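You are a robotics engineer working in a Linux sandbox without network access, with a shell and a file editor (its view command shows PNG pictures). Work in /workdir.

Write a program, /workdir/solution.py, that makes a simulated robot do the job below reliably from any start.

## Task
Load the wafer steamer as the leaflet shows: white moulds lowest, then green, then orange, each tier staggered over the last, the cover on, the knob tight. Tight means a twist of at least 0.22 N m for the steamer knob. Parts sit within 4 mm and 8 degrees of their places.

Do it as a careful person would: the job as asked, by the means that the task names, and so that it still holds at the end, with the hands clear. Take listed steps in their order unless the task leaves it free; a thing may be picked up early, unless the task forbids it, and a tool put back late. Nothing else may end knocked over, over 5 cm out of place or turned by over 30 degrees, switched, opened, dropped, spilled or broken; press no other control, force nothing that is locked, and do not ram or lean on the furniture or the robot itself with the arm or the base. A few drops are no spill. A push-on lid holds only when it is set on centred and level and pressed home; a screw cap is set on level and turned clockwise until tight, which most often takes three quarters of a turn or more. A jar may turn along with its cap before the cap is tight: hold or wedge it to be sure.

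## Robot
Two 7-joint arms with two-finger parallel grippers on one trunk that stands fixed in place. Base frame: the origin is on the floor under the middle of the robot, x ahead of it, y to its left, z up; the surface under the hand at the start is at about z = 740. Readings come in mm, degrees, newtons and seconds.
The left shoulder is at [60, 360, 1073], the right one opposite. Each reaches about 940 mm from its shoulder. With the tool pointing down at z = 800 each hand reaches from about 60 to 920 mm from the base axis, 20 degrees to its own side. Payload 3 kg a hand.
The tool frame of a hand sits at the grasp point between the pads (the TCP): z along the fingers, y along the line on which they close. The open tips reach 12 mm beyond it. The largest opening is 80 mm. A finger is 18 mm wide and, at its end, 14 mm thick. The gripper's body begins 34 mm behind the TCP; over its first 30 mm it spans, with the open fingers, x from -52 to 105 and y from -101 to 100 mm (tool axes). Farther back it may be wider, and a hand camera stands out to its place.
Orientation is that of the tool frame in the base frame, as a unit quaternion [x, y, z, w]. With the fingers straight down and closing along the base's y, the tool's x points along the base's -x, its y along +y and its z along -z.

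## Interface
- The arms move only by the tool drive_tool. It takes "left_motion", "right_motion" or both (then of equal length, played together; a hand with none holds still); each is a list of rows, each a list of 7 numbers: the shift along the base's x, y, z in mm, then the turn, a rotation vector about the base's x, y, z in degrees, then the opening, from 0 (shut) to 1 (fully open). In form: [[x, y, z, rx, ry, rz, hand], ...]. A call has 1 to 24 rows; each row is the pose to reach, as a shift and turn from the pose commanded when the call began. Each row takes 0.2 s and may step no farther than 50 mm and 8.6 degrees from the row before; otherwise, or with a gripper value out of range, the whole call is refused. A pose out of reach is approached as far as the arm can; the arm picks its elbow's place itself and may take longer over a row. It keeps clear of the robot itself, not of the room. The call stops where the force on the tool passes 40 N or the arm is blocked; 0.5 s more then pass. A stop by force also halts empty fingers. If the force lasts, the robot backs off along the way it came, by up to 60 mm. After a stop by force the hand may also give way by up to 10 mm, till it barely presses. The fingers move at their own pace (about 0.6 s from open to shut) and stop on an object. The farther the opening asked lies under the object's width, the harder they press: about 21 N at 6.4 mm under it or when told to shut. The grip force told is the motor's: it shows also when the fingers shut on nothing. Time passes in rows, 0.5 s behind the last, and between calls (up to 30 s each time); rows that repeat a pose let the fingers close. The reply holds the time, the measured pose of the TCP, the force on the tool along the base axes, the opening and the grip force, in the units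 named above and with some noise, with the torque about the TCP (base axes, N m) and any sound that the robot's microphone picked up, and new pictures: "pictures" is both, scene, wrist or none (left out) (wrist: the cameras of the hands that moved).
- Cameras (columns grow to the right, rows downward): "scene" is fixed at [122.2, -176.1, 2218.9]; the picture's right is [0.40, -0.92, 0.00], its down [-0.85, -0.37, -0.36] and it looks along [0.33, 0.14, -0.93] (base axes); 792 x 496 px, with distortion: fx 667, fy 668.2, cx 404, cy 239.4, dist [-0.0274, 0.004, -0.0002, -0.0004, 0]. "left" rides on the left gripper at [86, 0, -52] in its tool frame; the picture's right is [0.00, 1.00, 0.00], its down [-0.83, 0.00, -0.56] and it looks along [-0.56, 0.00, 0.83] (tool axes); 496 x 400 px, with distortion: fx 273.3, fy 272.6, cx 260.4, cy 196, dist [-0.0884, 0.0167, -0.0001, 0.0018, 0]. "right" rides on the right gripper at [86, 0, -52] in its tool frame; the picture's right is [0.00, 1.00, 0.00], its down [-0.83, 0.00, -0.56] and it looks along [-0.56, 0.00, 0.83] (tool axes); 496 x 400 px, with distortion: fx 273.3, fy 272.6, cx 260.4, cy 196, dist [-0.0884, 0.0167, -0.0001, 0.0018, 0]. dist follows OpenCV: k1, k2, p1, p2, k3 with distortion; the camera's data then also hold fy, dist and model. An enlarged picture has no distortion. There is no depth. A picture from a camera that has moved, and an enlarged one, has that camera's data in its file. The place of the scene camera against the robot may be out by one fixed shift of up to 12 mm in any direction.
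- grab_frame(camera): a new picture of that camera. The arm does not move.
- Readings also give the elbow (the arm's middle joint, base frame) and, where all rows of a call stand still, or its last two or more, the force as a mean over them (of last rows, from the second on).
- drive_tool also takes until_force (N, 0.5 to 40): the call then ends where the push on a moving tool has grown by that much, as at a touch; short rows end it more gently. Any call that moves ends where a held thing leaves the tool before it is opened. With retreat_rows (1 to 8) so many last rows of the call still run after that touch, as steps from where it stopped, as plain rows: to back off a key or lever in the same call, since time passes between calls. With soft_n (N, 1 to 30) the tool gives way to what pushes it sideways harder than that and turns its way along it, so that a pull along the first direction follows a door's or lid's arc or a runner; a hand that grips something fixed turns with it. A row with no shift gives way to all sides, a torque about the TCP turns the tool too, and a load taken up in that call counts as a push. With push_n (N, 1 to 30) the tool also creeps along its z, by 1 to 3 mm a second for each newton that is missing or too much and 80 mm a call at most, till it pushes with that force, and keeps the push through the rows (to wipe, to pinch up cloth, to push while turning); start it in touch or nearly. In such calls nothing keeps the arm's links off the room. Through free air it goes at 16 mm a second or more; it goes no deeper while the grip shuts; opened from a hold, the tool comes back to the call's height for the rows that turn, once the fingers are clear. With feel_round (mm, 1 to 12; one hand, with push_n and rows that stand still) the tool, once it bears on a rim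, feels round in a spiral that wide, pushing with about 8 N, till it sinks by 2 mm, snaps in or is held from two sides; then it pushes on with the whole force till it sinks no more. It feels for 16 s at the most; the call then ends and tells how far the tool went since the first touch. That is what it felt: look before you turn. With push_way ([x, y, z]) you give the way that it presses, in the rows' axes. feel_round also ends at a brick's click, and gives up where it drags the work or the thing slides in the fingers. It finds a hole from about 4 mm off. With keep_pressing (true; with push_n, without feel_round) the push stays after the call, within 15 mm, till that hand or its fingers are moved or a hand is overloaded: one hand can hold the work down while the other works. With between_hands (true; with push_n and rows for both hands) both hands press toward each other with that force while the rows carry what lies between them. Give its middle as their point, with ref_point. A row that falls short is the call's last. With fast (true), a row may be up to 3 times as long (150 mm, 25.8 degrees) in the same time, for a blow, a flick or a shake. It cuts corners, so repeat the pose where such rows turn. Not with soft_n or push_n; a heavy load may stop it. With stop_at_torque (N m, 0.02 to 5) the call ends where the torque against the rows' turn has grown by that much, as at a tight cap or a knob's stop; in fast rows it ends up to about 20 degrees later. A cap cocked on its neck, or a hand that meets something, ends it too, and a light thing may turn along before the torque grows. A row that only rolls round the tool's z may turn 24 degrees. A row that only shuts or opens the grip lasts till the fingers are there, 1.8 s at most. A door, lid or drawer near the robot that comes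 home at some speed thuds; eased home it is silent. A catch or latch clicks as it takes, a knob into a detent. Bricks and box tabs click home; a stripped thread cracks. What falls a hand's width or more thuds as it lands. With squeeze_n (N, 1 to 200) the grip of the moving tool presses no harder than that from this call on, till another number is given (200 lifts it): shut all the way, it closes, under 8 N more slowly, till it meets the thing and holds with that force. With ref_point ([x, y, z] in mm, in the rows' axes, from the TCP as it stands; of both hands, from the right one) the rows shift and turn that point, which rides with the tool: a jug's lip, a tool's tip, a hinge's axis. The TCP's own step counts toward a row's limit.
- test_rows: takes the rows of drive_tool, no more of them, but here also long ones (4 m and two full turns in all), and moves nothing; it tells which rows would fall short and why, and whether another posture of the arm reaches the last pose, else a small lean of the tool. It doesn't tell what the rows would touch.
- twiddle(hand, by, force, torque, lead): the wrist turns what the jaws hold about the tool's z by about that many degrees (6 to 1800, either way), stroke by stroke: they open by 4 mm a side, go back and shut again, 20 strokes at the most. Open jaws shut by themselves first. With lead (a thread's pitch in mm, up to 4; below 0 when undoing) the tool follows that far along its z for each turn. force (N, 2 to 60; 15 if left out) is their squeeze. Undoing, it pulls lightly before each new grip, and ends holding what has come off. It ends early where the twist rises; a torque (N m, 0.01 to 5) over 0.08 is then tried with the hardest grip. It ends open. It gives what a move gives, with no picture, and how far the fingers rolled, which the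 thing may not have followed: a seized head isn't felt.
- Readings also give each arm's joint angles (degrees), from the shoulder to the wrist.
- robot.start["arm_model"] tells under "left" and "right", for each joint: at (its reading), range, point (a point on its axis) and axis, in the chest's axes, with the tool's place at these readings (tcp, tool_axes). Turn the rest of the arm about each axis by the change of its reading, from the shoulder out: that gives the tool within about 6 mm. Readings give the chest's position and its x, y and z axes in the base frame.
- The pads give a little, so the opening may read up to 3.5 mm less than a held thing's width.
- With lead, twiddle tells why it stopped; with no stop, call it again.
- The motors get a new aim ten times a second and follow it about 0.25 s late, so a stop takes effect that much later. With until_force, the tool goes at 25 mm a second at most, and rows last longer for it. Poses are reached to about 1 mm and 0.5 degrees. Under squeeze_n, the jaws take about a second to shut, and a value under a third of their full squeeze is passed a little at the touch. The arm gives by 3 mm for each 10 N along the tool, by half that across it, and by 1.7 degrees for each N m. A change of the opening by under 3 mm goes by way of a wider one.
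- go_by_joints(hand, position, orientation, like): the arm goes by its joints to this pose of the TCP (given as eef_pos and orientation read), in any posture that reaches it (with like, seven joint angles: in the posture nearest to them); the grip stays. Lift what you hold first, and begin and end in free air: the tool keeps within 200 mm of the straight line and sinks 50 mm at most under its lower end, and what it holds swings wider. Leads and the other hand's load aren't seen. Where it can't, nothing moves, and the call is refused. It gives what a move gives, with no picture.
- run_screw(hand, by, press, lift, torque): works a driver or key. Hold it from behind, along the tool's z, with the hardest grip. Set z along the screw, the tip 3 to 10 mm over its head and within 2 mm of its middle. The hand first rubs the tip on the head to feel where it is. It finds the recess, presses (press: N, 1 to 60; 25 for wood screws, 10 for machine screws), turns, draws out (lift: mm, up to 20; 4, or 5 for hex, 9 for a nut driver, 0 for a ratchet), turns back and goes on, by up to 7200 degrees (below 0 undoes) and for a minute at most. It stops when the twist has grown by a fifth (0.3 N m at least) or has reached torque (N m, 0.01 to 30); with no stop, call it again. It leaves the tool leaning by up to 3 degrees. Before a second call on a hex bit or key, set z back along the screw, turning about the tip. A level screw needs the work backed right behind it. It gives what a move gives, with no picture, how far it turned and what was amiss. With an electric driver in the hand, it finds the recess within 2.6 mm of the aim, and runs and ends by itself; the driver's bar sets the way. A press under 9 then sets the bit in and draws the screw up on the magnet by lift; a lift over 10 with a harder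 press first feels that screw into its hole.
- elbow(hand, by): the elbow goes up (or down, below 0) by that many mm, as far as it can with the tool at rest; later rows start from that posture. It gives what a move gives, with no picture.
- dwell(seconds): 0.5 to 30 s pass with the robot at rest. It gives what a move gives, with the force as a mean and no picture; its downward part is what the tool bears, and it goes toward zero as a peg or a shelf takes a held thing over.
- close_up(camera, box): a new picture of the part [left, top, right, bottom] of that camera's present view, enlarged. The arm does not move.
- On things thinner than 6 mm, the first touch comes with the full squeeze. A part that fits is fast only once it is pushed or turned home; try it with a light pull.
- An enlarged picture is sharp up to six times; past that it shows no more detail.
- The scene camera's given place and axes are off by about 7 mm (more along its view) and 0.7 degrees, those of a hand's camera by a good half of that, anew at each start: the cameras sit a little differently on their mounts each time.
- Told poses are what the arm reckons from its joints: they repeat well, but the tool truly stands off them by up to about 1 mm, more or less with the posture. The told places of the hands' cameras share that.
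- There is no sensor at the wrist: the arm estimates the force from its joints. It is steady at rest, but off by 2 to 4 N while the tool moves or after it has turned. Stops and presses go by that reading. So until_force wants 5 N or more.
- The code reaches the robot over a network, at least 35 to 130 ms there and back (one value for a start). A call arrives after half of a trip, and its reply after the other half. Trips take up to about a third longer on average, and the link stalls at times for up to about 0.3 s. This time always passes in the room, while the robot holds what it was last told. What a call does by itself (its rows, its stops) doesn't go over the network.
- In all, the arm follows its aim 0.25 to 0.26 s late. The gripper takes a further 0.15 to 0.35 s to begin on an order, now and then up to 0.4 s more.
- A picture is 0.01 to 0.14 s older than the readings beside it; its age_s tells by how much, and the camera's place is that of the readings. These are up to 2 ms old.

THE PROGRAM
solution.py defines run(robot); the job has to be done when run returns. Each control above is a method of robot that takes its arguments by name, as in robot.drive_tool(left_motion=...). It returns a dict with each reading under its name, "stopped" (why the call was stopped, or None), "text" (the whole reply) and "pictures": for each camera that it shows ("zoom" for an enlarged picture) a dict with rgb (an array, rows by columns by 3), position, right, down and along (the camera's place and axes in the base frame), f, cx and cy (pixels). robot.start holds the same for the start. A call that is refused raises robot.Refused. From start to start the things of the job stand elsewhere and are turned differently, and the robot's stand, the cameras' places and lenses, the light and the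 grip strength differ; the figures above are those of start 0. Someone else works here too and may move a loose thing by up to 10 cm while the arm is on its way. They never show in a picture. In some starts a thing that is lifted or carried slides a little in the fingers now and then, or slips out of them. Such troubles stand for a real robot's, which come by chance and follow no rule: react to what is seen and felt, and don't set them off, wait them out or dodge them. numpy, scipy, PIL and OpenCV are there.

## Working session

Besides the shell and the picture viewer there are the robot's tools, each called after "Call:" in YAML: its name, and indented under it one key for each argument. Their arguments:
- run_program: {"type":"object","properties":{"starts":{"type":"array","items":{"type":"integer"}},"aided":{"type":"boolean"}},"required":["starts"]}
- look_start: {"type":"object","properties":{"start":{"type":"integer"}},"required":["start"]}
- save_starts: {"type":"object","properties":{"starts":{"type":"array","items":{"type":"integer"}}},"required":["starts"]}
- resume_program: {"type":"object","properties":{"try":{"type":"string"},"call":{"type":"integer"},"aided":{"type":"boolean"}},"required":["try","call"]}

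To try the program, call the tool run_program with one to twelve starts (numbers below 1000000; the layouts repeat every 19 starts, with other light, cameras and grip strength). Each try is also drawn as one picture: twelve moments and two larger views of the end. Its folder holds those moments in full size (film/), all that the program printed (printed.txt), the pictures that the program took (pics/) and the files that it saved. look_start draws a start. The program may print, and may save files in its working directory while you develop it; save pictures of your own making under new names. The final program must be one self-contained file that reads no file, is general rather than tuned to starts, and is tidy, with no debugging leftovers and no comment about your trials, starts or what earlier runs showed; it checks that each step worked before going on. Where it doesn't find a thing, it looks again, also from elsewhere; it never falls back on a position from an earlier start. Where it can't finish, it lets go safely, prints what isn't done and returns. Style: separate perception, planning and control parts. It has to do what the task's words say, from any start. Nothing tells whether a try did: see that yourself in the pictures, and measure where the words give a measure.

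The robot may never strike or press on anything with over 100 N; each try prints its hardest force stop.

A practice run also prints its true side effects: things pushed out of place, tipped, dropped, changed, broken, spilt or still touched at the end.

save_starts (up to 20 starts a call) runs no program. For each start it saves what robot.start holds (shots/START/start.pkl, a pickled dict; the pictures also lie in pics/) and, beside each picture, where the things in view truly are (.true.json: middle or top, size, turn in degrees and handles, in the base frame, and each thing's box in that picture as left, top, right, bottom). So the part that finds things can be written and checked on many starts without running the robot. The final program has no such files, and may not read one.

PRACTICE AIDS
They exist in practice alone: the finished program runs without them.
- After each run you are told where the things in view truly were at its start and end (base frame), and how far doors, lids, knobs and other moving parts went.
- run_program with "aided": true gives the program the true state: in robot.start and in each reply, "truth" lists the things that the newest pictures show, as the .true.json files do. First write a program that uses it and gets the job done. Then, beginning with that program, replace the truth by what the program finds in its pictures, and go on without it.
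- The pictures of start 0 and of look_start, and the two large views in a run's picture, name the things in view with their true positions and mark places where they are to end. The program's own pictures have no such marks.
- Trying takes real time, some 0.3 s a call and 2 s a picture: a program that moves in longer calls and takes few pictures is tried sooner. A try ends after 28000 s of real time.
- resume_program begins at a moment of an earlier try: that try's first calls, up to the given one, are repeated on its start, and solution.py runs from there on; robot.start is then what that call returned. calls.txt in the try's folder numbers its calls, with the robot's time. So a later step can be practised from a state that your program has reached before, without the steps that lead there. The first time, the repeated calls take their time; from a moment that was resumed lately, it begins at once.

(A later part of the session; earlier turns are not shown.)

```bash
cd /workdir && sed -n 1,380p src/3_control.py
```

```text
# =====================================================================================
# Control
# =====================================================================================

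TRIES = 8
WRIST_EASE = np.array([-160.0, 70.0])       # the last joint's range, less room for a stroke
UPRIGHT_POSTURE = [-10.0, -5.0, 0.0, 130.0, 0.0, 55.0, -10.0]
LIFT = 45.0             # clears every loose part


class Setback(Exception):
    """A step did not work out; it may be tried again."""


def require(condition, trouble):
    if not condition:
        raise Setback(trouble)


class Arm:
    """One arm with its gripper and its camera."""

    def __init__(self, robot, side):
        self.robot, self.side = robot, side
        self.outward = 1.0 if side == "left" else -1.0
        self.reply = robot.start
        self.kinematics = Kinematics(robot.start["arm_model"][side], robot.start["chest position"],
                                     robot.start["chest axes"])
        self.aim = ToolPose(self.reading("eef_pos"))     # the pose last commanded
        self.aim_rotation = self.rotation
        self.opening = FULL_OPENING
        self.load = None
        self.last_loaded_at = None
        self.picture = None                              # the last full one
        self.mounting_error = np.zeros(6)
        self.table_z = NOMINAL_TABLE_Z

    def call(self, control, **arguments):
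        try:
            return getattr(self.robot, control)(**arguments)
        except self.robot.Refused as refusal:
            raise Setback(f"{control} was refused: {refusal}") from refusal

    def reading(self, name):
        return np.array(self.reply[f"{self.side}_{name}"], float)

    @property
    def rotation(self):
        return Rotation.from_quat(self.reading("orientation")).as_matrix()

    @property
    def pose(self):
        rotation = self.rotation
        yaw = self.aim.yaw + wrap(bearing(rotation[:, 1]) - 90 - self.aim.yaw)
        return ToolPose(self.reading("eef_pos"), yaw, float(np.degrees(np.arctan2(rotation[2, 0], -rotation[2, 2]))))

    @property
    def elbow_swing(self):
        """The roll of the upper arm; it creeps up over many moves."""
        return abs(self.reading("joint angles")[2])

    @property
    def wrist_yaw(self):
        """The last joint's share in the tool's yaw."""
        return self.outward * self.reading("joint angles")[-1]

    @property
    def held_pose(self):
        return self.pose.position + self.rotation @ self.load.offset, self.rotation @ self.load.rotation

    def hold(self, part, position, rotation):
        """Note where the held part is, given its pose in the base frame."""
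        self.load = Load(part, (position - self.pose.position) @ self.rotation, self.rotation.T @ rotation)

    def check_load(self):
        if not self.load:
            return
        self.last_loaded_at = self.pose.position
        if self.reading("width") < self.load.kind.grip_width - 8 or "left the tool" in (self.reply["stopped"] or ""):
            name, self.load = self.load.kind.name, None
            raise Setback(f"the {name} left the fingers")

    # ----- moving -----

    def drive(self, poses, **options):
        """One call through these poses; returns why it was stopped, or None."""
        rows = [np.concatenate([pose.position - self.aim.position,
                                Rotation.from_matrix(pose.rotation @ self.aim_rotation.T).as_rotvec(degrees=True),
                                [self.opening / FULL_OPENING]]).tolist() for pose in poses]
        self.reply = self.call("drive_tool", **{f"{self.side}_motion": rows}, **options)
        if self.reply["stopped"] or np.linalg.norm(self.reading("eef_pos") - poses[-1].position) > 6:
            self.aim = between(self.aim, poses[-1], 0.5)
            self.adopt_pose()
            return self.reply["stopped"] or "out of reach"
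        self.aim, self.aim_rotation = poses[-1], poses[-1].rotation
        return None

    def adopt_pose(self, share=1.0):
        """Draw the record of the commanded pose toward the measured one."""
        turn = Rotation.from_matrix(self.rotation @ self.aim_rotation.T).as_rotvec()
        self.aim = between(self.aim, self.pose, share)
        self.aim_rotation = Rotation.from_rotvec(share * turn).as_matrix() @ self.aim_rotation

    def stand(self, rows=1, **options):
        still = [[0.0] * 6 + [self.opening / FULL_OPENING]] * rows
        self.reply = self.call("drive_tool", **{f"{self.side}_motion": still}, **options)

    def set_opening(self, opening):
        if opening != self.opening:
            self.opening = opening
            self.stand()

    def move(self, *corners, step=40.0):
        """Move through free air."""
        poses = pace([self.aim, *corners], min(step, 28.0) if self.load else step)
        for first in range(0, len(poses), 24):
            stopped = self.drive(poses[first:first + 24])
            self.check_load()
            require(not stopped, f"the {self.side} arm was held up: {stopped}")
        self.adopt_pose(0.15)

    def rise_to(self, height):
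        """Move straight up until the tool is this high over the table."""
        rise = self.table_z + height - self.aim.position[2]
        if rise > 0:
            self.move(self.aim.raised(rise), step=20)

    def right_elbow(self):
        """Take up the same pose with the elbow upright."""
        self.reply = self.call("go_by_joints", hand=self.side, position=self.aim.position.tolist(),
                               orientation=Rotation.from_matrix(self.aim.rotation).as_quat().tolist(),
                               like=UPRIGHT_POSTURE)
        self.adopt_pose()

    def feel_to(self, pose):
        """Move slowly until the pose or a light touch; returns how far above the pose the tool ends."""
        start, way = self.aim, pose.position - self.aim.position
        count = int(np.clip(np.linalg.norm(way) / 4, 2, 24))
        if self.drive([between(start, pose, (k + 1) / count) for k in range(count)], until_force=8.0):
            self.check_load()
            self.aim = between(start, pose, (self.pose.position - start.position) @ way / max(way @ way, 1.0))
            self.aim_rotation = self.aim.rotation
        self.check_load()
        return self.pose.position[2] - pose.position[2]

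    def feel_round(self):
        """Let a held part that bears on the rod's tip find it with its bore."""
        self.stand(2, push_n=8.0, feel_round=4.0, push_way=[0, 0, -1])
        self.adopt_pose()
        self.check_load()

    def twiddle(self, by):
        """Spin the knob clockwise down its thread, by this many degrees or until it meets the cover."""
        before, self.load = self.wrist_yaw, None
        self.reply = self.call("twiddle", hand=self.side, by=by, torque=0.2, lead=THREAD_PITCH)
        self.aim = replace(self.aim, yaw=self.aim.yaw + self.wrist_yaw - before)
        self.adopt_pose()
        self.opening = KNOB.opening

    def wring(self):
        """Turn the knob on by a little, pressing the steamer down so that it stays; returns the twist."""
        self.set_opening(0.0)
        start, pressed = self.aim, self.aim.raised(-4)
        self.drive([between(start, pressed, share) for share in (0.4, 0.7, 1.0, 1.0)]
                   + [replace(pressed, yaw=pressed.yaw - turn) for turn in (3, 6, 9, 12)])
        strained = self.reading("wrist_torque")[2]
        self.set_opening(KNOB.opening)
        twist = strained - self.reading("wrist_torque")[2]
        self.move(replace(start, yaw=self.aim.yaw))
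        return twist

    # ----- looking -----

    def camera_box(self, points):
        """The part of the camera's picture that holds these points, with some room around them."""
        along = self.rotation @ CAMERA_AXIS
        right = self.rotation[:, 1]
        picture = dict(self.picture, position=self.pose.position + self.rotation @ CAMERA_MOUNT,
                       right=right, down=np.cross(along, right), along=along)
        pixels = View(picture, self.mounting_error).project(points)
        size = np.array(self.picture["rgb"].shape[1::-1])
        half = np.clip(((np.ptp(pixels, axis=0) + 24) / size).max(), 1 / 6, 1) * size / 2
        middle = np.clip((pixels.min(axis=0) + pixels.max(axis=0)) / 2, half, size - half)
        return [int(v) for v in (*(middle - half), *(middle + half))]

    def look(self, at=None):
        """A new view; enlarged around the points `at` if these are given."""
        if at is None:
            self.stand(pictures="wrist")
            picture = self.picture = self.reply["pictures"][self.side]
        else:
            self.stand()
            picture = self.call("close_up", camera=self.side, box=self.camera_box(at))["pictures"]["zoom"]
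        self.check_load()
        view = View(picture, self.mounting_error)
        if self.load and at is not None:        # a small part's rim shows between the fingers
            return view
        margin = 1.0 if self.mounting_error.any() else 4.0
        return view.behind(hand_solids(self.pose.position, self.rotation, float(self.reading("width")), margin))

    def look_at(self, kind, position):
        """A view of a part close by, enlarged if it is small."""
        return self.look(position + cylinder(kind.radius + 4, -4, kind.height + 4) if kind.radius < 30 else None)

    def look_in_hand(self):
        """Measure anew how the held part sits between the pads."""
        view = self.look_at(self.load.kind, self.held_pose[0])
        match = fit_close(view, self.load.kind, *self.held_pose)
        require(match.convincing, f"the held {self.load.kind.name} is not seen well")
        self.hold(self.load.part, match.position, match.rotation)
        return view


class Job:
    """The steps of the leaflet."""

    def __init__(self, robot):
        self.world = World()
        self.arms = [Arm(robot, "left"), Arm(robot, "right")]
        self.busy_arm = self.carrier = self.arms[0]
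        self.taken = None       # the part that the carrier picked up, until it is seen to have arrived

    @property
    def steamer(self):
        return self.world.steamer

    # ----- getting about -----

    def by_nearness(self, point):
        return sorted(self.arms, key=lambda arm: level_distance(arm.kinematics.shoulder, point))

    def busy_first(self):
        return sorted(self.arms, key=lambda arm: arm is not self.busy_arm)

    def follow_route(self, arm, pose):
        arm.move(*plan_route(arm.kinematics, arm.pose, pose, self.world.obstacles(), arm.load))

    def park(self, arm):
        rest = ToolPose(np.array([540.0, 470.0 * arm.outward, self.world.table_z + 310]))
        if np.linalg.norm(arm.pose.position - rest.position) > 10 or abs(arm.pose.yaw) > 5:
            self.follow_route(arm, rest)
            if arm.elbow_swing > 25:
                arm.right_elbow()

    def travel(self, arm, pose):
        for other in self.arms:
            if other is not arm:
                self.park(other)
        self.busy_arm = arm
        if not arm.load:
            arm.opening = FULL_OPENING
            if arm.elbow_swing > 60:
                self.park(arm)
        self.follow_route(arm, pose)

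    # ----- looking at the table -----

    def sweep(self, arm, shift=0.0):
        """Views of the arm's half of the table."""
        views = []
        for x, y, height in ((400, 470, 310), (620, 440, 290), (620, 110, 290), (420, 110, 310)):
            station = np.array([x + shift, (y - shift) * arm.outward, self.world.table_z + height])
            self.travel(arm, ToolPose(station, shift * arm.outward))
            views.append(arm.look())
            self.world.note_parts(views[-1], arm.table_z)
        return views

    def calibrate(self, arm, views):
        """Look at the nearest parts from all round to learn how the camera sits on the hand."""
        easy = arm.kinematics.easy_spot
        marks = [p.position for p in self.world.parts if p.kind in (LEAF, MOULD)] or [easy]
        nearest = min(marks, key=lambda p: level_distance(p, easy))
        spot = at_height(easy + np.clip(nearest - easy, -200, [130, 200, 0]), self.world.table_z)
        for yaw, tilt in ((60, 0), (60, 36), (-50, 0), (-130, 40), (-150, 0)):
            yaw *= arm.outward
            pose = ToolPose(spot - 35 * heading(yaw) * (tilt == 0) + 190 * UP, yaw, tilt)
            if arm.kinematics.reaches(pose):
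                self.travel(arm, pose)
                views.append(arm.look())
        result = calibrate(views, arm.table_z)
        require(result, f"the {arm.side} camera sees too few parts")
        arm.mounting_error, arm.table_z = result

    def survey(self):
        seen = []
        for arm in self.arms[::-1]:
            views = self.sweep(arm)
            self.calibrate(arm, views)
            seen += [(view, arm.table_z) for view in views]
        self.world.table_z = np.mean([arm.table_z for arm in self.arms])
        self.world.parts = []
        for view, table_z in seen:
            self.world.note_parts(view, table_z)
        self.world.note_table([view for view, _ in seen])
        self.world.steamer = Steamer(self.find(FOOT)[0].position)

    def find(self, kind, colour=None):
        """The loose parts of this sort; if the map has none, the table is searched from ever other places."""
        for shift, arm in itertools.product((0.0, 40.0), self.busy_first()):
            if not self.world.loose(kind, colour):
                self.sweep(arm, shift)
        require(self.world.loose(kind, colour), f"no {colour or 'loose'} {kind.name} is to be seen")
        return self.world.loose(kind, colour)

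    # ----- looking at the steamer -----

    def locate_steamer(self, arm, view):
        """Fit the steamer's topmost wide part in a view; returns whether it was found."""
        steamer = self.steamer
        outline, height, yaw = steamer.top_outline()
        origin = steamer.origin(arm.table_z, height)
        past_moulds = view.behind(steamer.solids_above(arm.table_z, origin[2] + PLATE_TOP))
        outermost = outline[level_distance(outline, (0, 0)) > FOOT.disc[0] - 0.5]
        steamer.in_doubt = True
        for sight, edges, reach, turn, least in ((past_moulds, outline, 8, 8, 0.65), (view, outermost, 8, 8, 0.55),
                                                 (view, outline, 8, 8, 0.5), (view, outline, 110, 30, 0.7)):
            match = fit_level(sight, edges, origin, yaw or 0.0, reach, 0 if yaw is None else turn)
            if match.convincing and match.support > least:
                steamer.in_doubt = level_distance(match.position, origin) > 8
                steamer.centre = match.position
                if yaw is not None:
                    steamer.leaf_yaws[-1] = match.yaw
                return True
        return False

    def sight_steamer(self, arm, near_yaw):
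        """Bring the camera straight over the rod, wherever the steamer stands by now."""
        steamer = self.steamer
        for _ in range(4):
            top = steamer.origin(arm.table_z, ROD_TOP + 25 * steamer.knob_on)
            pose = plan_view(arm.kinematics, self.world, top, 130.0, (44.0, 34.0, 20.0), near_yaw)
            require(pose, "the camera cannot be brought over the rod")
            self.travel(arm, pose.raised(steamer.top_outline()[1]))
            view = arm.look()
            require(self.locate_steamer(arm, view), "the steamer is not seen")
            if not steamer.in_doubt:
                return arm.move(pose.shifted(at_height(steamer.centre - view.position, 0)))
        raise Setback("the steamer does not stay in its place")

    def settle_doubt(self):
        if self.steamer and self.steamer.in_doubt:
            arm = self.by_nearness(self.steamer.centre)[0]
            with contextlib.suppress(Setback):      # a fallen part may hide it
                self.sight_steamer(arm, arm.aim.yaw)

    def look_down_rod(self, arm, near_yaw):
        """Measure the rod's place and the turn of its hexagon."""
        steamer = self.steamer
        self.sight_steamer(arm, near_yaw)
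        if steamer.covered:
            outline, turn = circle(TIP_RADIUS, ROD_TOP), 0
        elif len(steamer.leaf_yaws) == len(TIER_COLOURS):
            outline, turn = hexagon(BORE_RADIUS, COLLAR_TOP + len(TIER_COLOURS) * TIER_HEIGHT, hole=True), 30
        else:
            outline, turn = hexagon(HEX_RADIUS, HEX_TOP), 30
        origin = steamer.origin(arm.table_z)
        view = arm.look(origin + circle(8, outline[0, 2])[:, :3])
        match = fit_rod(view, outline, origin, turn)
        require(match.convincing, "the rod is not seen well")
        steamer.centre = match.position
        if turn:
            known = steamer.leaf_yaws[-1] - 60.0 * (len(steamer.leaf_yaws) - 1) if steamer.leaf_yaws else 0.0
            steamer.hex_yaw = known + wrap(match.yaw - known, 60.0)

    # ----- handling -----

    def choose(self, kind, colour, goal, goal_yaw=None, arms=None):
        """An arm and its way to bring a part to the goal. If need be, the part is first moved into its reach."""
        arms = arms or self.arms
        for _ in range(2):
            parts = sorted(self.find(kind, colour), key=lambda part: level_distance(part.position, goal))
            options = [(arm, plan) for arm in arms for part in parts
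                       if (plan := plan_transfer(arm.kinematics, self.world, part, goal, goal_yaw))]
            if options:
                return max(options, key=lambda o: o[1].score + 0.7 * (o[0] is self.busy_arm)
                           - level_distance(o[1].part.position, goal) / 1500)
            self.move_on_table((giver, plan_relay(giver.kinematics, taker.kinematics, self.world, part, goal))
                               for part, giver, taker in itertools.product(parts, self.arms, arms))
        raise Setback(f"the {kind.name} cannot be brought to its place")
```

```bash
cd /workdir && sed -n 380,720p src/3_control.py
```

```text
    def move_on_table(self, options):
        """Carry out the first of these (arm, transfer or None) that there is."""
        arm, plan = next((option for option in options if option[1]), (None, None))
        require(plan, "a part or its place is out of reach")
        self.pick(arm, plan.part, plan.pick)
        self.set_down(arm, plan.goal, plan.place.yaw)

    def pick(self, arm, part, pose):
        """Lift a part with about this grip; returns a view of it in the hand."""
        kind, planned, world = part.kind, replace(part), self.world
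        self.travel(arm, pose.raised(70))
        view = arm.look()
        if not part.perched:
            world.note_parts(view, arm.table_z)
            require(part in world.parts, f"the {kind.name} is no longer where it was")
            part.position = at_height(part.position, arm.table_z)
        match = fit_standing(view, kind, part.position, part.rotation)
        if not match.convincing:
            world.forget(part)
            raise Setback(f"the {kind.name} is not seen where it was")
        turn = wrap(match.yaw - planned.yaw, kind.symmetry) if kind.symmetry else 0.0
        pose = replace(pose.shifted(match.position - planned.position), yaw=pose.yaw + turn)
        require(level_distance(match.position, planned.position) < 15 and abs(turn) < 12
                and clearance(pose, kind.opening, world.obstacles(part)) > 1.5,
                f"things round the {kind.name} are not as they were")
        arm.opening = kind.opening
        arm.move(pose.raised(32))
        require(arm.feel_to(pose) < 2, f"the fingers met something above the {kind.name}")
        arm.set_opening(0.0)
        world.forget(part)
        if abs(arm.reading("width") - kind.grip_width) > 5:
            arm.set_opening(kind.opening)
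            raise Setback(f"the fingers missed the {kind.name}")
        self.taken, self.carrier = part, arm
        arm.hold(part, match.position, match.rotation)
        arm.move(pose.raised(LIFT), step=15)
        return arm.look_in_hand()

    def release(self, arm, height):
        """Let go and rise to this height over the table."""
        kind, arm.load = arm.load.kind, None
        arm.set_opening(kind.opening)
        arm.rise_to(height)

    def set_down(self, arm, spot, tool_yaw):
        """Stand the held part on the table."""
        spot = at_height(spot, arm.table_z)
        self.travel(arm, arm.load.pose_for(spot + LIFT * UP, tool_yaw))
        arm.feel_to(arm.load.pose_for(spot - 3 * UP, tool_yaw))
        self.world.parts.append(Part(arm.load.kind, spot, bearing(arm.held_pose[1][:, 0]), arm.load.part.tints))
        self.taken = None
        self.release(arm, 90.0)

    def put_aside(self, arm):
        plan = plan_put_aside(arm.kinematics, self.world, arm.load, arm.aim)
        require(plan, f"there is no room to put the {arm.load.kind.name} down")
        self.set_down(arm, *plan)

    def look_down_on(self, spot, at=None):
        """An arm and its two views of a spot, from a little apart; enlarged around the points `at`, if given."""
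        for arm in self.busy_first():
            aside = 45 * heading(bearing(spot - arm.kinematics.shoulder) + 90)
            poses = [plan_view(arm.kinematics, self.world, at_height(target, arm.table_z), 270.0,
                               (26.0, 20.0, 34.0, 10.0), arm.aim.yaw) for target in (spot - aside, spot + aside)]
            if all(poses):
                views = []
                for pose in sorted(poses, key=lambda p: level_distance(p.position, arm.aim.position)):
                    self.travel(arm, pose)
                    views.append(arm.look(at))
                return arm, views
        raise Setback("no camera can be brought over the spot")

    def identify_fallen(self, lost, sightings):
        """Take a closer look at what may be the lost part; returns it if it lies on something, else None."""
        sightings = [s for s in sightings if s.colour == lost.colour and not self.world.explains(s, 11.0)]
        for _ in range(5):
            if not sightings:
                break
            rough = sightings[0]
            sightings = [s for s in sightings if level_distance(s.top, rough.top) > 10]
            arm, views = self.look_down_on(rough.top, np.vstack(rough.solids))
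            match = fit_perched(views, rough)
            fallen = replace(perched_part(lost.kind, match), tints=lost.tints)
            if (match.support > 0.65 and not self.world.explains(fallen, 6.0)
                    and (match.lean > 5 or match.position[2] > arm.table_z + 2)):
                return fallen
        return None

    def retrieve(self, place=None, yaw=None):
        """See that a part that was lost on its way stands on the table.

        Returns True if it is at its place instead, which is reckoned from the foot.
        """
        part, world = self.taken, self.world
        if part is None:
            return False
        count, stop = len(world.loose(part.kind, part.colour)), self.carrier.last_loaded_at
        way_back = (part.position - stop) * min(1.0, 60.0 / (level_distance(part.position, stop) + 1.0))
        for spot in (stop + way_back, self.steamer.centre, part.position):
            arm, views = self.look_down_on(spot)
            if level_distance(spot, self.steamer.centre) < 150:
                self.locate_steamer(arm, views[0])
                self.settle_doubt()
            if fallen := self.identify_fallen(part, find_perched(views, part.kind, world.supports(spot), arm.table_z)):
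                if place is not None and fallen.is_at(self.steamer.origin(self.busy_arm.table_z) + place, yaw):
                    return True
                self.rescue(fallen)
                break
            for view in views:
                world.note_parts(view, arm.table_z)
            if len(world.loose(part.kind, part.colour)) > count:
                break
        self.taken = None
        return False

    def rescue(self, part):
        for arm in self.busy_first():
            if pose := plan_rescue(arm.kinematics, self.world, part):
                self.pick(arm, part, pose)
                return self.put_aside(arm)
        raise Setback(f"the fallen {part.kind.name} cannot be gripped")

    def fetch_for_rod(self, kind, height, tier=None):
        """Hold a part just over the rod, a leaf turned as its tier needs; returns the arm."""
        steamer = self.steamer
        arm, plan = self.choose(kind, None, steamer.origin(self.world.table_z, height))
        self.look_down_rod(arm, plan.place.yaw)
        yaw = steamer.leaf_yaw(tier) if kind is LEAF else None
        arm, plan = self.choose(kind, None, steamer.origin(self.world.table_z, height), yaw, [arm])
        self.pick(arm, plan.part, plan.pick)
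        self.travel(arm, arm.load.pose_for(steamer.origin(arm.table_z, ROD_TOP + 20), plan.place.yaw, yaw))
        arm.look_in_hand()
        arm.move(arm.load.pose_for(steamer.origin(arm.table_z, ROD_TOP + 5), plan.place.yaw, yaw))
        return arm

    def slide_down(self, arm, height, slack):
        """Lower the held part along the rod until it rests with its underside within `slack` of this height."""
        kind, yaw = arm.load.kind, arm.aim.yaw
        for twist in (0, 4, -4, 8, -8, 0):
            arm.feel_to(arm.aim.raised(arm.table_z + height - 5.5 - arm.held_pose[0][2]))
            reached = arm.held_pose[0][2] - arm.table_z
            require(reached > height - 4, f"nothing bears the {kind.name}")
            if reached < height + slack:
                return
            if kind is LEAF and reached < ROD_TOP - 8:
                arm.drive([replace(arm.aim.raised(3), yaw=yaw), replace(arm.aim.raised(3), yaw=yaw + twist)])
            else:
                arm.feel_round()
        raise Setback(f"the {kind.name} does not go down the rod")

    def check_placed(self, arm, kind, goal, yaw=0.0):
        match = fit_standing(arm.look(), kind, goal, about_z(yaw))
        require(match.convincing and level_distance(match.position, goal) < 4 and abs(wrap(match.yaw - yaw)) < 8,
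                f"the {kind.name} is not seen in its place")

    def check_seated(self, arm, tier, seat):
        steamer = self.steamer
        goal = steamer.seat(arm.table_z, tier, seat)
        view = arm.look_at(MOULD, goal).behind(steamer.solids_above(arm.table_z, goal[2] + 15))
        if not shows_mould_at(view, goal):      # the leaf has play on the rod and may have turned with it
            self.sight_steamer(arm, arm.aim.yaw)
            require(shows_mould_at(view, steamer.seat(arm.table_z, tier, seat)), "the mould is not seen in its seat")

    # ----- the steps -----

    def make_room(self):
        """Move aside what the steamer would hem in, and draw the foot nearer if it is too far to load."""
        world, kinematics = self.world, [arm.kinematics for arm in self.arms]
        self.retrieve()
        nearest = self.by_nearness(self.steamer.centre)[0]
        self.look_down_rod(nearest, -100 * nearest.outward)
        site = plan_site(kinematics, world)
        for part in parts_in_the_way(kinematics, world, site):
            near = (part.position + nearest.kinematics.easy_spot) / 2
            self.move_on_table((arm, plan_transfer(arm.kinematics, world, part, spot))
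                               for spot in spare_spots(world.with_steamer(Steamer(site)), part.kind.radius, near)
                               for arm in self.by_nearness(part.position))
        if level_distance(site, self.steamer.centre) > 1:
            self.slide_foot(nearest, site)

    def slide_foot(self, arm, site):
        foot = Part(FOOT, self.steamer.origin(arm.table_z), self.steamer.hex_yaw)
        pose = best_pose(grip_options(arm.kinematics, self.world, FOOT, foot.position, pick_yaws(arm.kinematics, foot),
                                      GRIP_TILTS[FOOT], self.world.obstacles(steamer_from=np.inf)))
        require(pose, "the foot is out of reach")
        self.travel(arm, pose.raised(ROD_TOP + 35 - FOOT.grip_height))
        arm.opening = FOOT.opening
        require(arm.feel_to(pose) < 3, "the fingers met something beside the rod")
        arm.set_opening(0.0)
        arm.move(pose.shifted(at_height(site - foot.position, 0)), step=5)
        self.steamer.centre = site
        arm.set_opening(FOOT.opening)
        arm.rise_to(ROD_TOP + 35)
        self.look_down_rod(arm, pose.yaw)

    def add_leaf(self, tier):
        steamer, height = self.steamer, COLLAR_TOP + tier * TIER_HEIGHT
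        if not self.retrieve(height * UP, steamer.leaf_yaw(tier)):
            arm = self.fetch_for_rod(LEAF, height, tier)
            self.slide_down(arm, height, 3.0)
            self.release(arm, ROD_TOP + 35)
            self.check_placed(arm, LEAF, steamer.origin(arm.table_z, height), steamer.leaf_yaw(tier))
        steamer.leaf_yaws.append(steamer.leaf_yaw(tier))

    def add_mould(self, tier, seat):
        steamer, colour = self.steamer, TIER_COLOURS[tier]
        if not self.retrieve(steamer.seat(0.0, tier, seat) - steamer.origin(0.0)):
            arm, plan = self.choose(MOULD, colour, steamer.seat(self.world.table_z, tier, seat))
            view = self.pick(arm, plan.part, plan.pick)
            plan.part.tints.append(mould_tint(view, arm.held_pose[0]))
            require(plan.part.colour == colour, f"the mould is not {colour}")
            self.travel(arm, arm.load.pose_for(plan.goal + 100 * UP, plan.place.yaw))
            require(self.locate_steamer(arm, arm.look().behind(Part(MOULD, arm.held_pose[0]).solids)),
                    "the seat is not seen")
            goal = steamer.seat(arm.table_z, tier, seat)
            require(level_distance(goal, plan.goal) < 12, "the seat has moved")
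            arm.look_in_hand()
            pose = arm.load.pose_for(goal, plan.place.yaw)
            arm.move(pose.raised(95))
            require(arm.feel_to(pose) < 4, "the mould met something above its seat")
            self.release(arm, ROD_TOP + 35)
            self.check_seated(arm, tier, seat)
        steamer.filled.add((tier, seat))

    def add_cover(self):
        if not self.retrieve(COVER_SEAT * UP):
            arm = self.fetch_for_rod(COVER, COVER_SEAT)
            self.slide_down(arm, COVER_SEAT, 3.0)
            self.release(arm, ROD_TOP + 45)
            self.check_placed(arm, COVER, self.steamer.origin(arm.table_z, COVER_SEAT))
        self.steamer.covered = True

    def add_knob(self):
        if not self.retrieve(KNOB_START * UP):
            arm = self.fetch_for_rod(KNOB, KNOB_START)
            self.slide_down(arm, KNOB_START, 1.5)
            arm.twiddle(360.0)
            self.centre_on_knob(arm)
        self.steamer.knob_on = True

    def centre_on_knob(self, arm):
        """Bring the open fingers round the knob, each pad across two lobes; returns its gap to the cover."""
        expected = self.steamer.origin(arm.table_z, (KNOB_SEAT + KNOB_START) / 2)
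        if np.linalg.norm(arm.pose.position - expected) > 30:
            self.sight_steamer(arm, arm.aim.yaw)
            expected = at_height(self.steamer.centre, expected[2])
            pose = best_pose(grip_options(arm.kinematics, self.world, KNOB, expected, tool_yaws(arm.kinematics),
                                          GRIP_TILTS[KNOB], self.world.obstacles(steamer_from=np.inf)))
            require(pose, "the knob is out of reach")
            self.travel(arm, pose.raised(30))
        match = fit_knob(arm.look_at(KNOB, expected), expected)
        require(match.support > 0.6, "the knob is not seen on the rod")
        self.steamer.centre = match.position
        yaw = arm.aim.yaw + np.clip(arm.wrist_yaw, *sorted(arm.outward * WRIST_EASE)) - arm.wrist_yaw
        arm.opening = KNOB.opening
        arm.move(grip_pose(KNOB, match.position, yaw + wrap(match.yaw - yaw, KNOB.symmetry), 0.0))
        return match.position[2] - arm.table_z - KNOB_SEAT

    def tighten_knob(self):
        """Spin the knob down, then wring it until the twists read clearly over what is asked.

        Single readings are noisy, so their surplus is summed. Less of it will do once the knob
        is seen to have followed the fingers well beyond where it met the cover.
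        """
        arm, loose, surplus, followed = self.busy_arm, False, 0.0, 0.0
        gap = self.centre_on_knob(arm)
        for _ in range(16):
            if loose or gap > 1.2:
                arm.twiddle(float(np.clip(360 * gap / THREAD_PITCH + 150, 180, 1080)))
                gap, loose, followed = self.centre_on_knob(arm), False, 0.0
                continue
            yaw, twist = arm.aim.yaw, arm.wring()
            gap, loose = self.centre_on_knob(arm), twist < TIGHT_TWIST / 2
            followed += wrap(yaw - arm.aim.yaw, KNOB.symmetry)
            surplus = max(0.0, surplus + twist - TIGHT_TWIST)
            if surplus > (0.1 if followed > 16 else 0.3):
                print(f"The knob went {followed:.0f} degrees past the cover; its last twist read {twist:.2f} N m.")
                return arm.rise_to(ROD_TOP + 70)
        raise Setback("the knob does not get tight")

    def steps(self):
        steps = [("survey", self.survey, ()), ("making room", self.make_room, ())]
        for tier, colour in enumerate(TIER_COLOURS):
            steps.append((f"leaf {tier + 1}", self.add_leaf, (tier,)))
            steps += [(f"{colour} mould {seat + 1}", self.add_mould, (tier, seat)) for seat in range(len(LOBES))]
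        return steps + [("cover", self.add_cover, ()), ("knob", self.add_knob, ()),
                        ("tightening", self.tighten_knob, ())]

    def recover(self):
        """Get clear and put down what is held."""
        arm = self.busy_arm
        if not arm.load and not arm.opening:
            arm.set_opening(FULL_OPENING / 2)
        arm.rise_to(ROD_TOP + 70)
        if not arm.kinematics.reaches(arm.aim):
            easy = ToolPose(at_height(arm.kinematics.easy_spot, arm.aim.position[2]), 0.0, arm.aim.tilt)
            arm.move(between(arm.aim, easy, 0.25))
        if arm.load:
            self.put_aside(arm)
        elif not self.taken:
            arm.opening = FULL_OPENING
            self.world.note_parts(arm.look(), arm.table_z)
        self.settle_doubt()

    def attempt(self, name, action, arguments):
        """Try a step until it works; returns whether it did."""
        self.world.failed_poses = []
        for count in range(TRIES):
            try:
                if count:
                    self.recover()
                action(*arguments)
                self.taken = None
                return True
            except (Setback, ValueError, cv2.error) as setback:     # the latter two: a degenerate fit
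                print(f"{name}: {setback}")
                self.world.failed_poses.append(self.busy_arm.aim)
        return False

    def finish(self):
        """Leave with empty hands, clear of everything."""
        if self.busy_arm.load:
            self.recover()
        for arm in self.arms:
            arm.rise_to(ROD_TOP + 70)
            self.park(arm)


def run(robot):
    job = Job(robot)
    steps = job.steps()
    while steps and job.attempt(*steps[0]):
        steps.pop(0)
    job.attempt("clearing the hands", job.finish, ())
    if steps:
        print("Not done:", ", ".join(name for name, _, _ in steps))
    else:
        print("The steamer is loaded and its knob is tight.")
```

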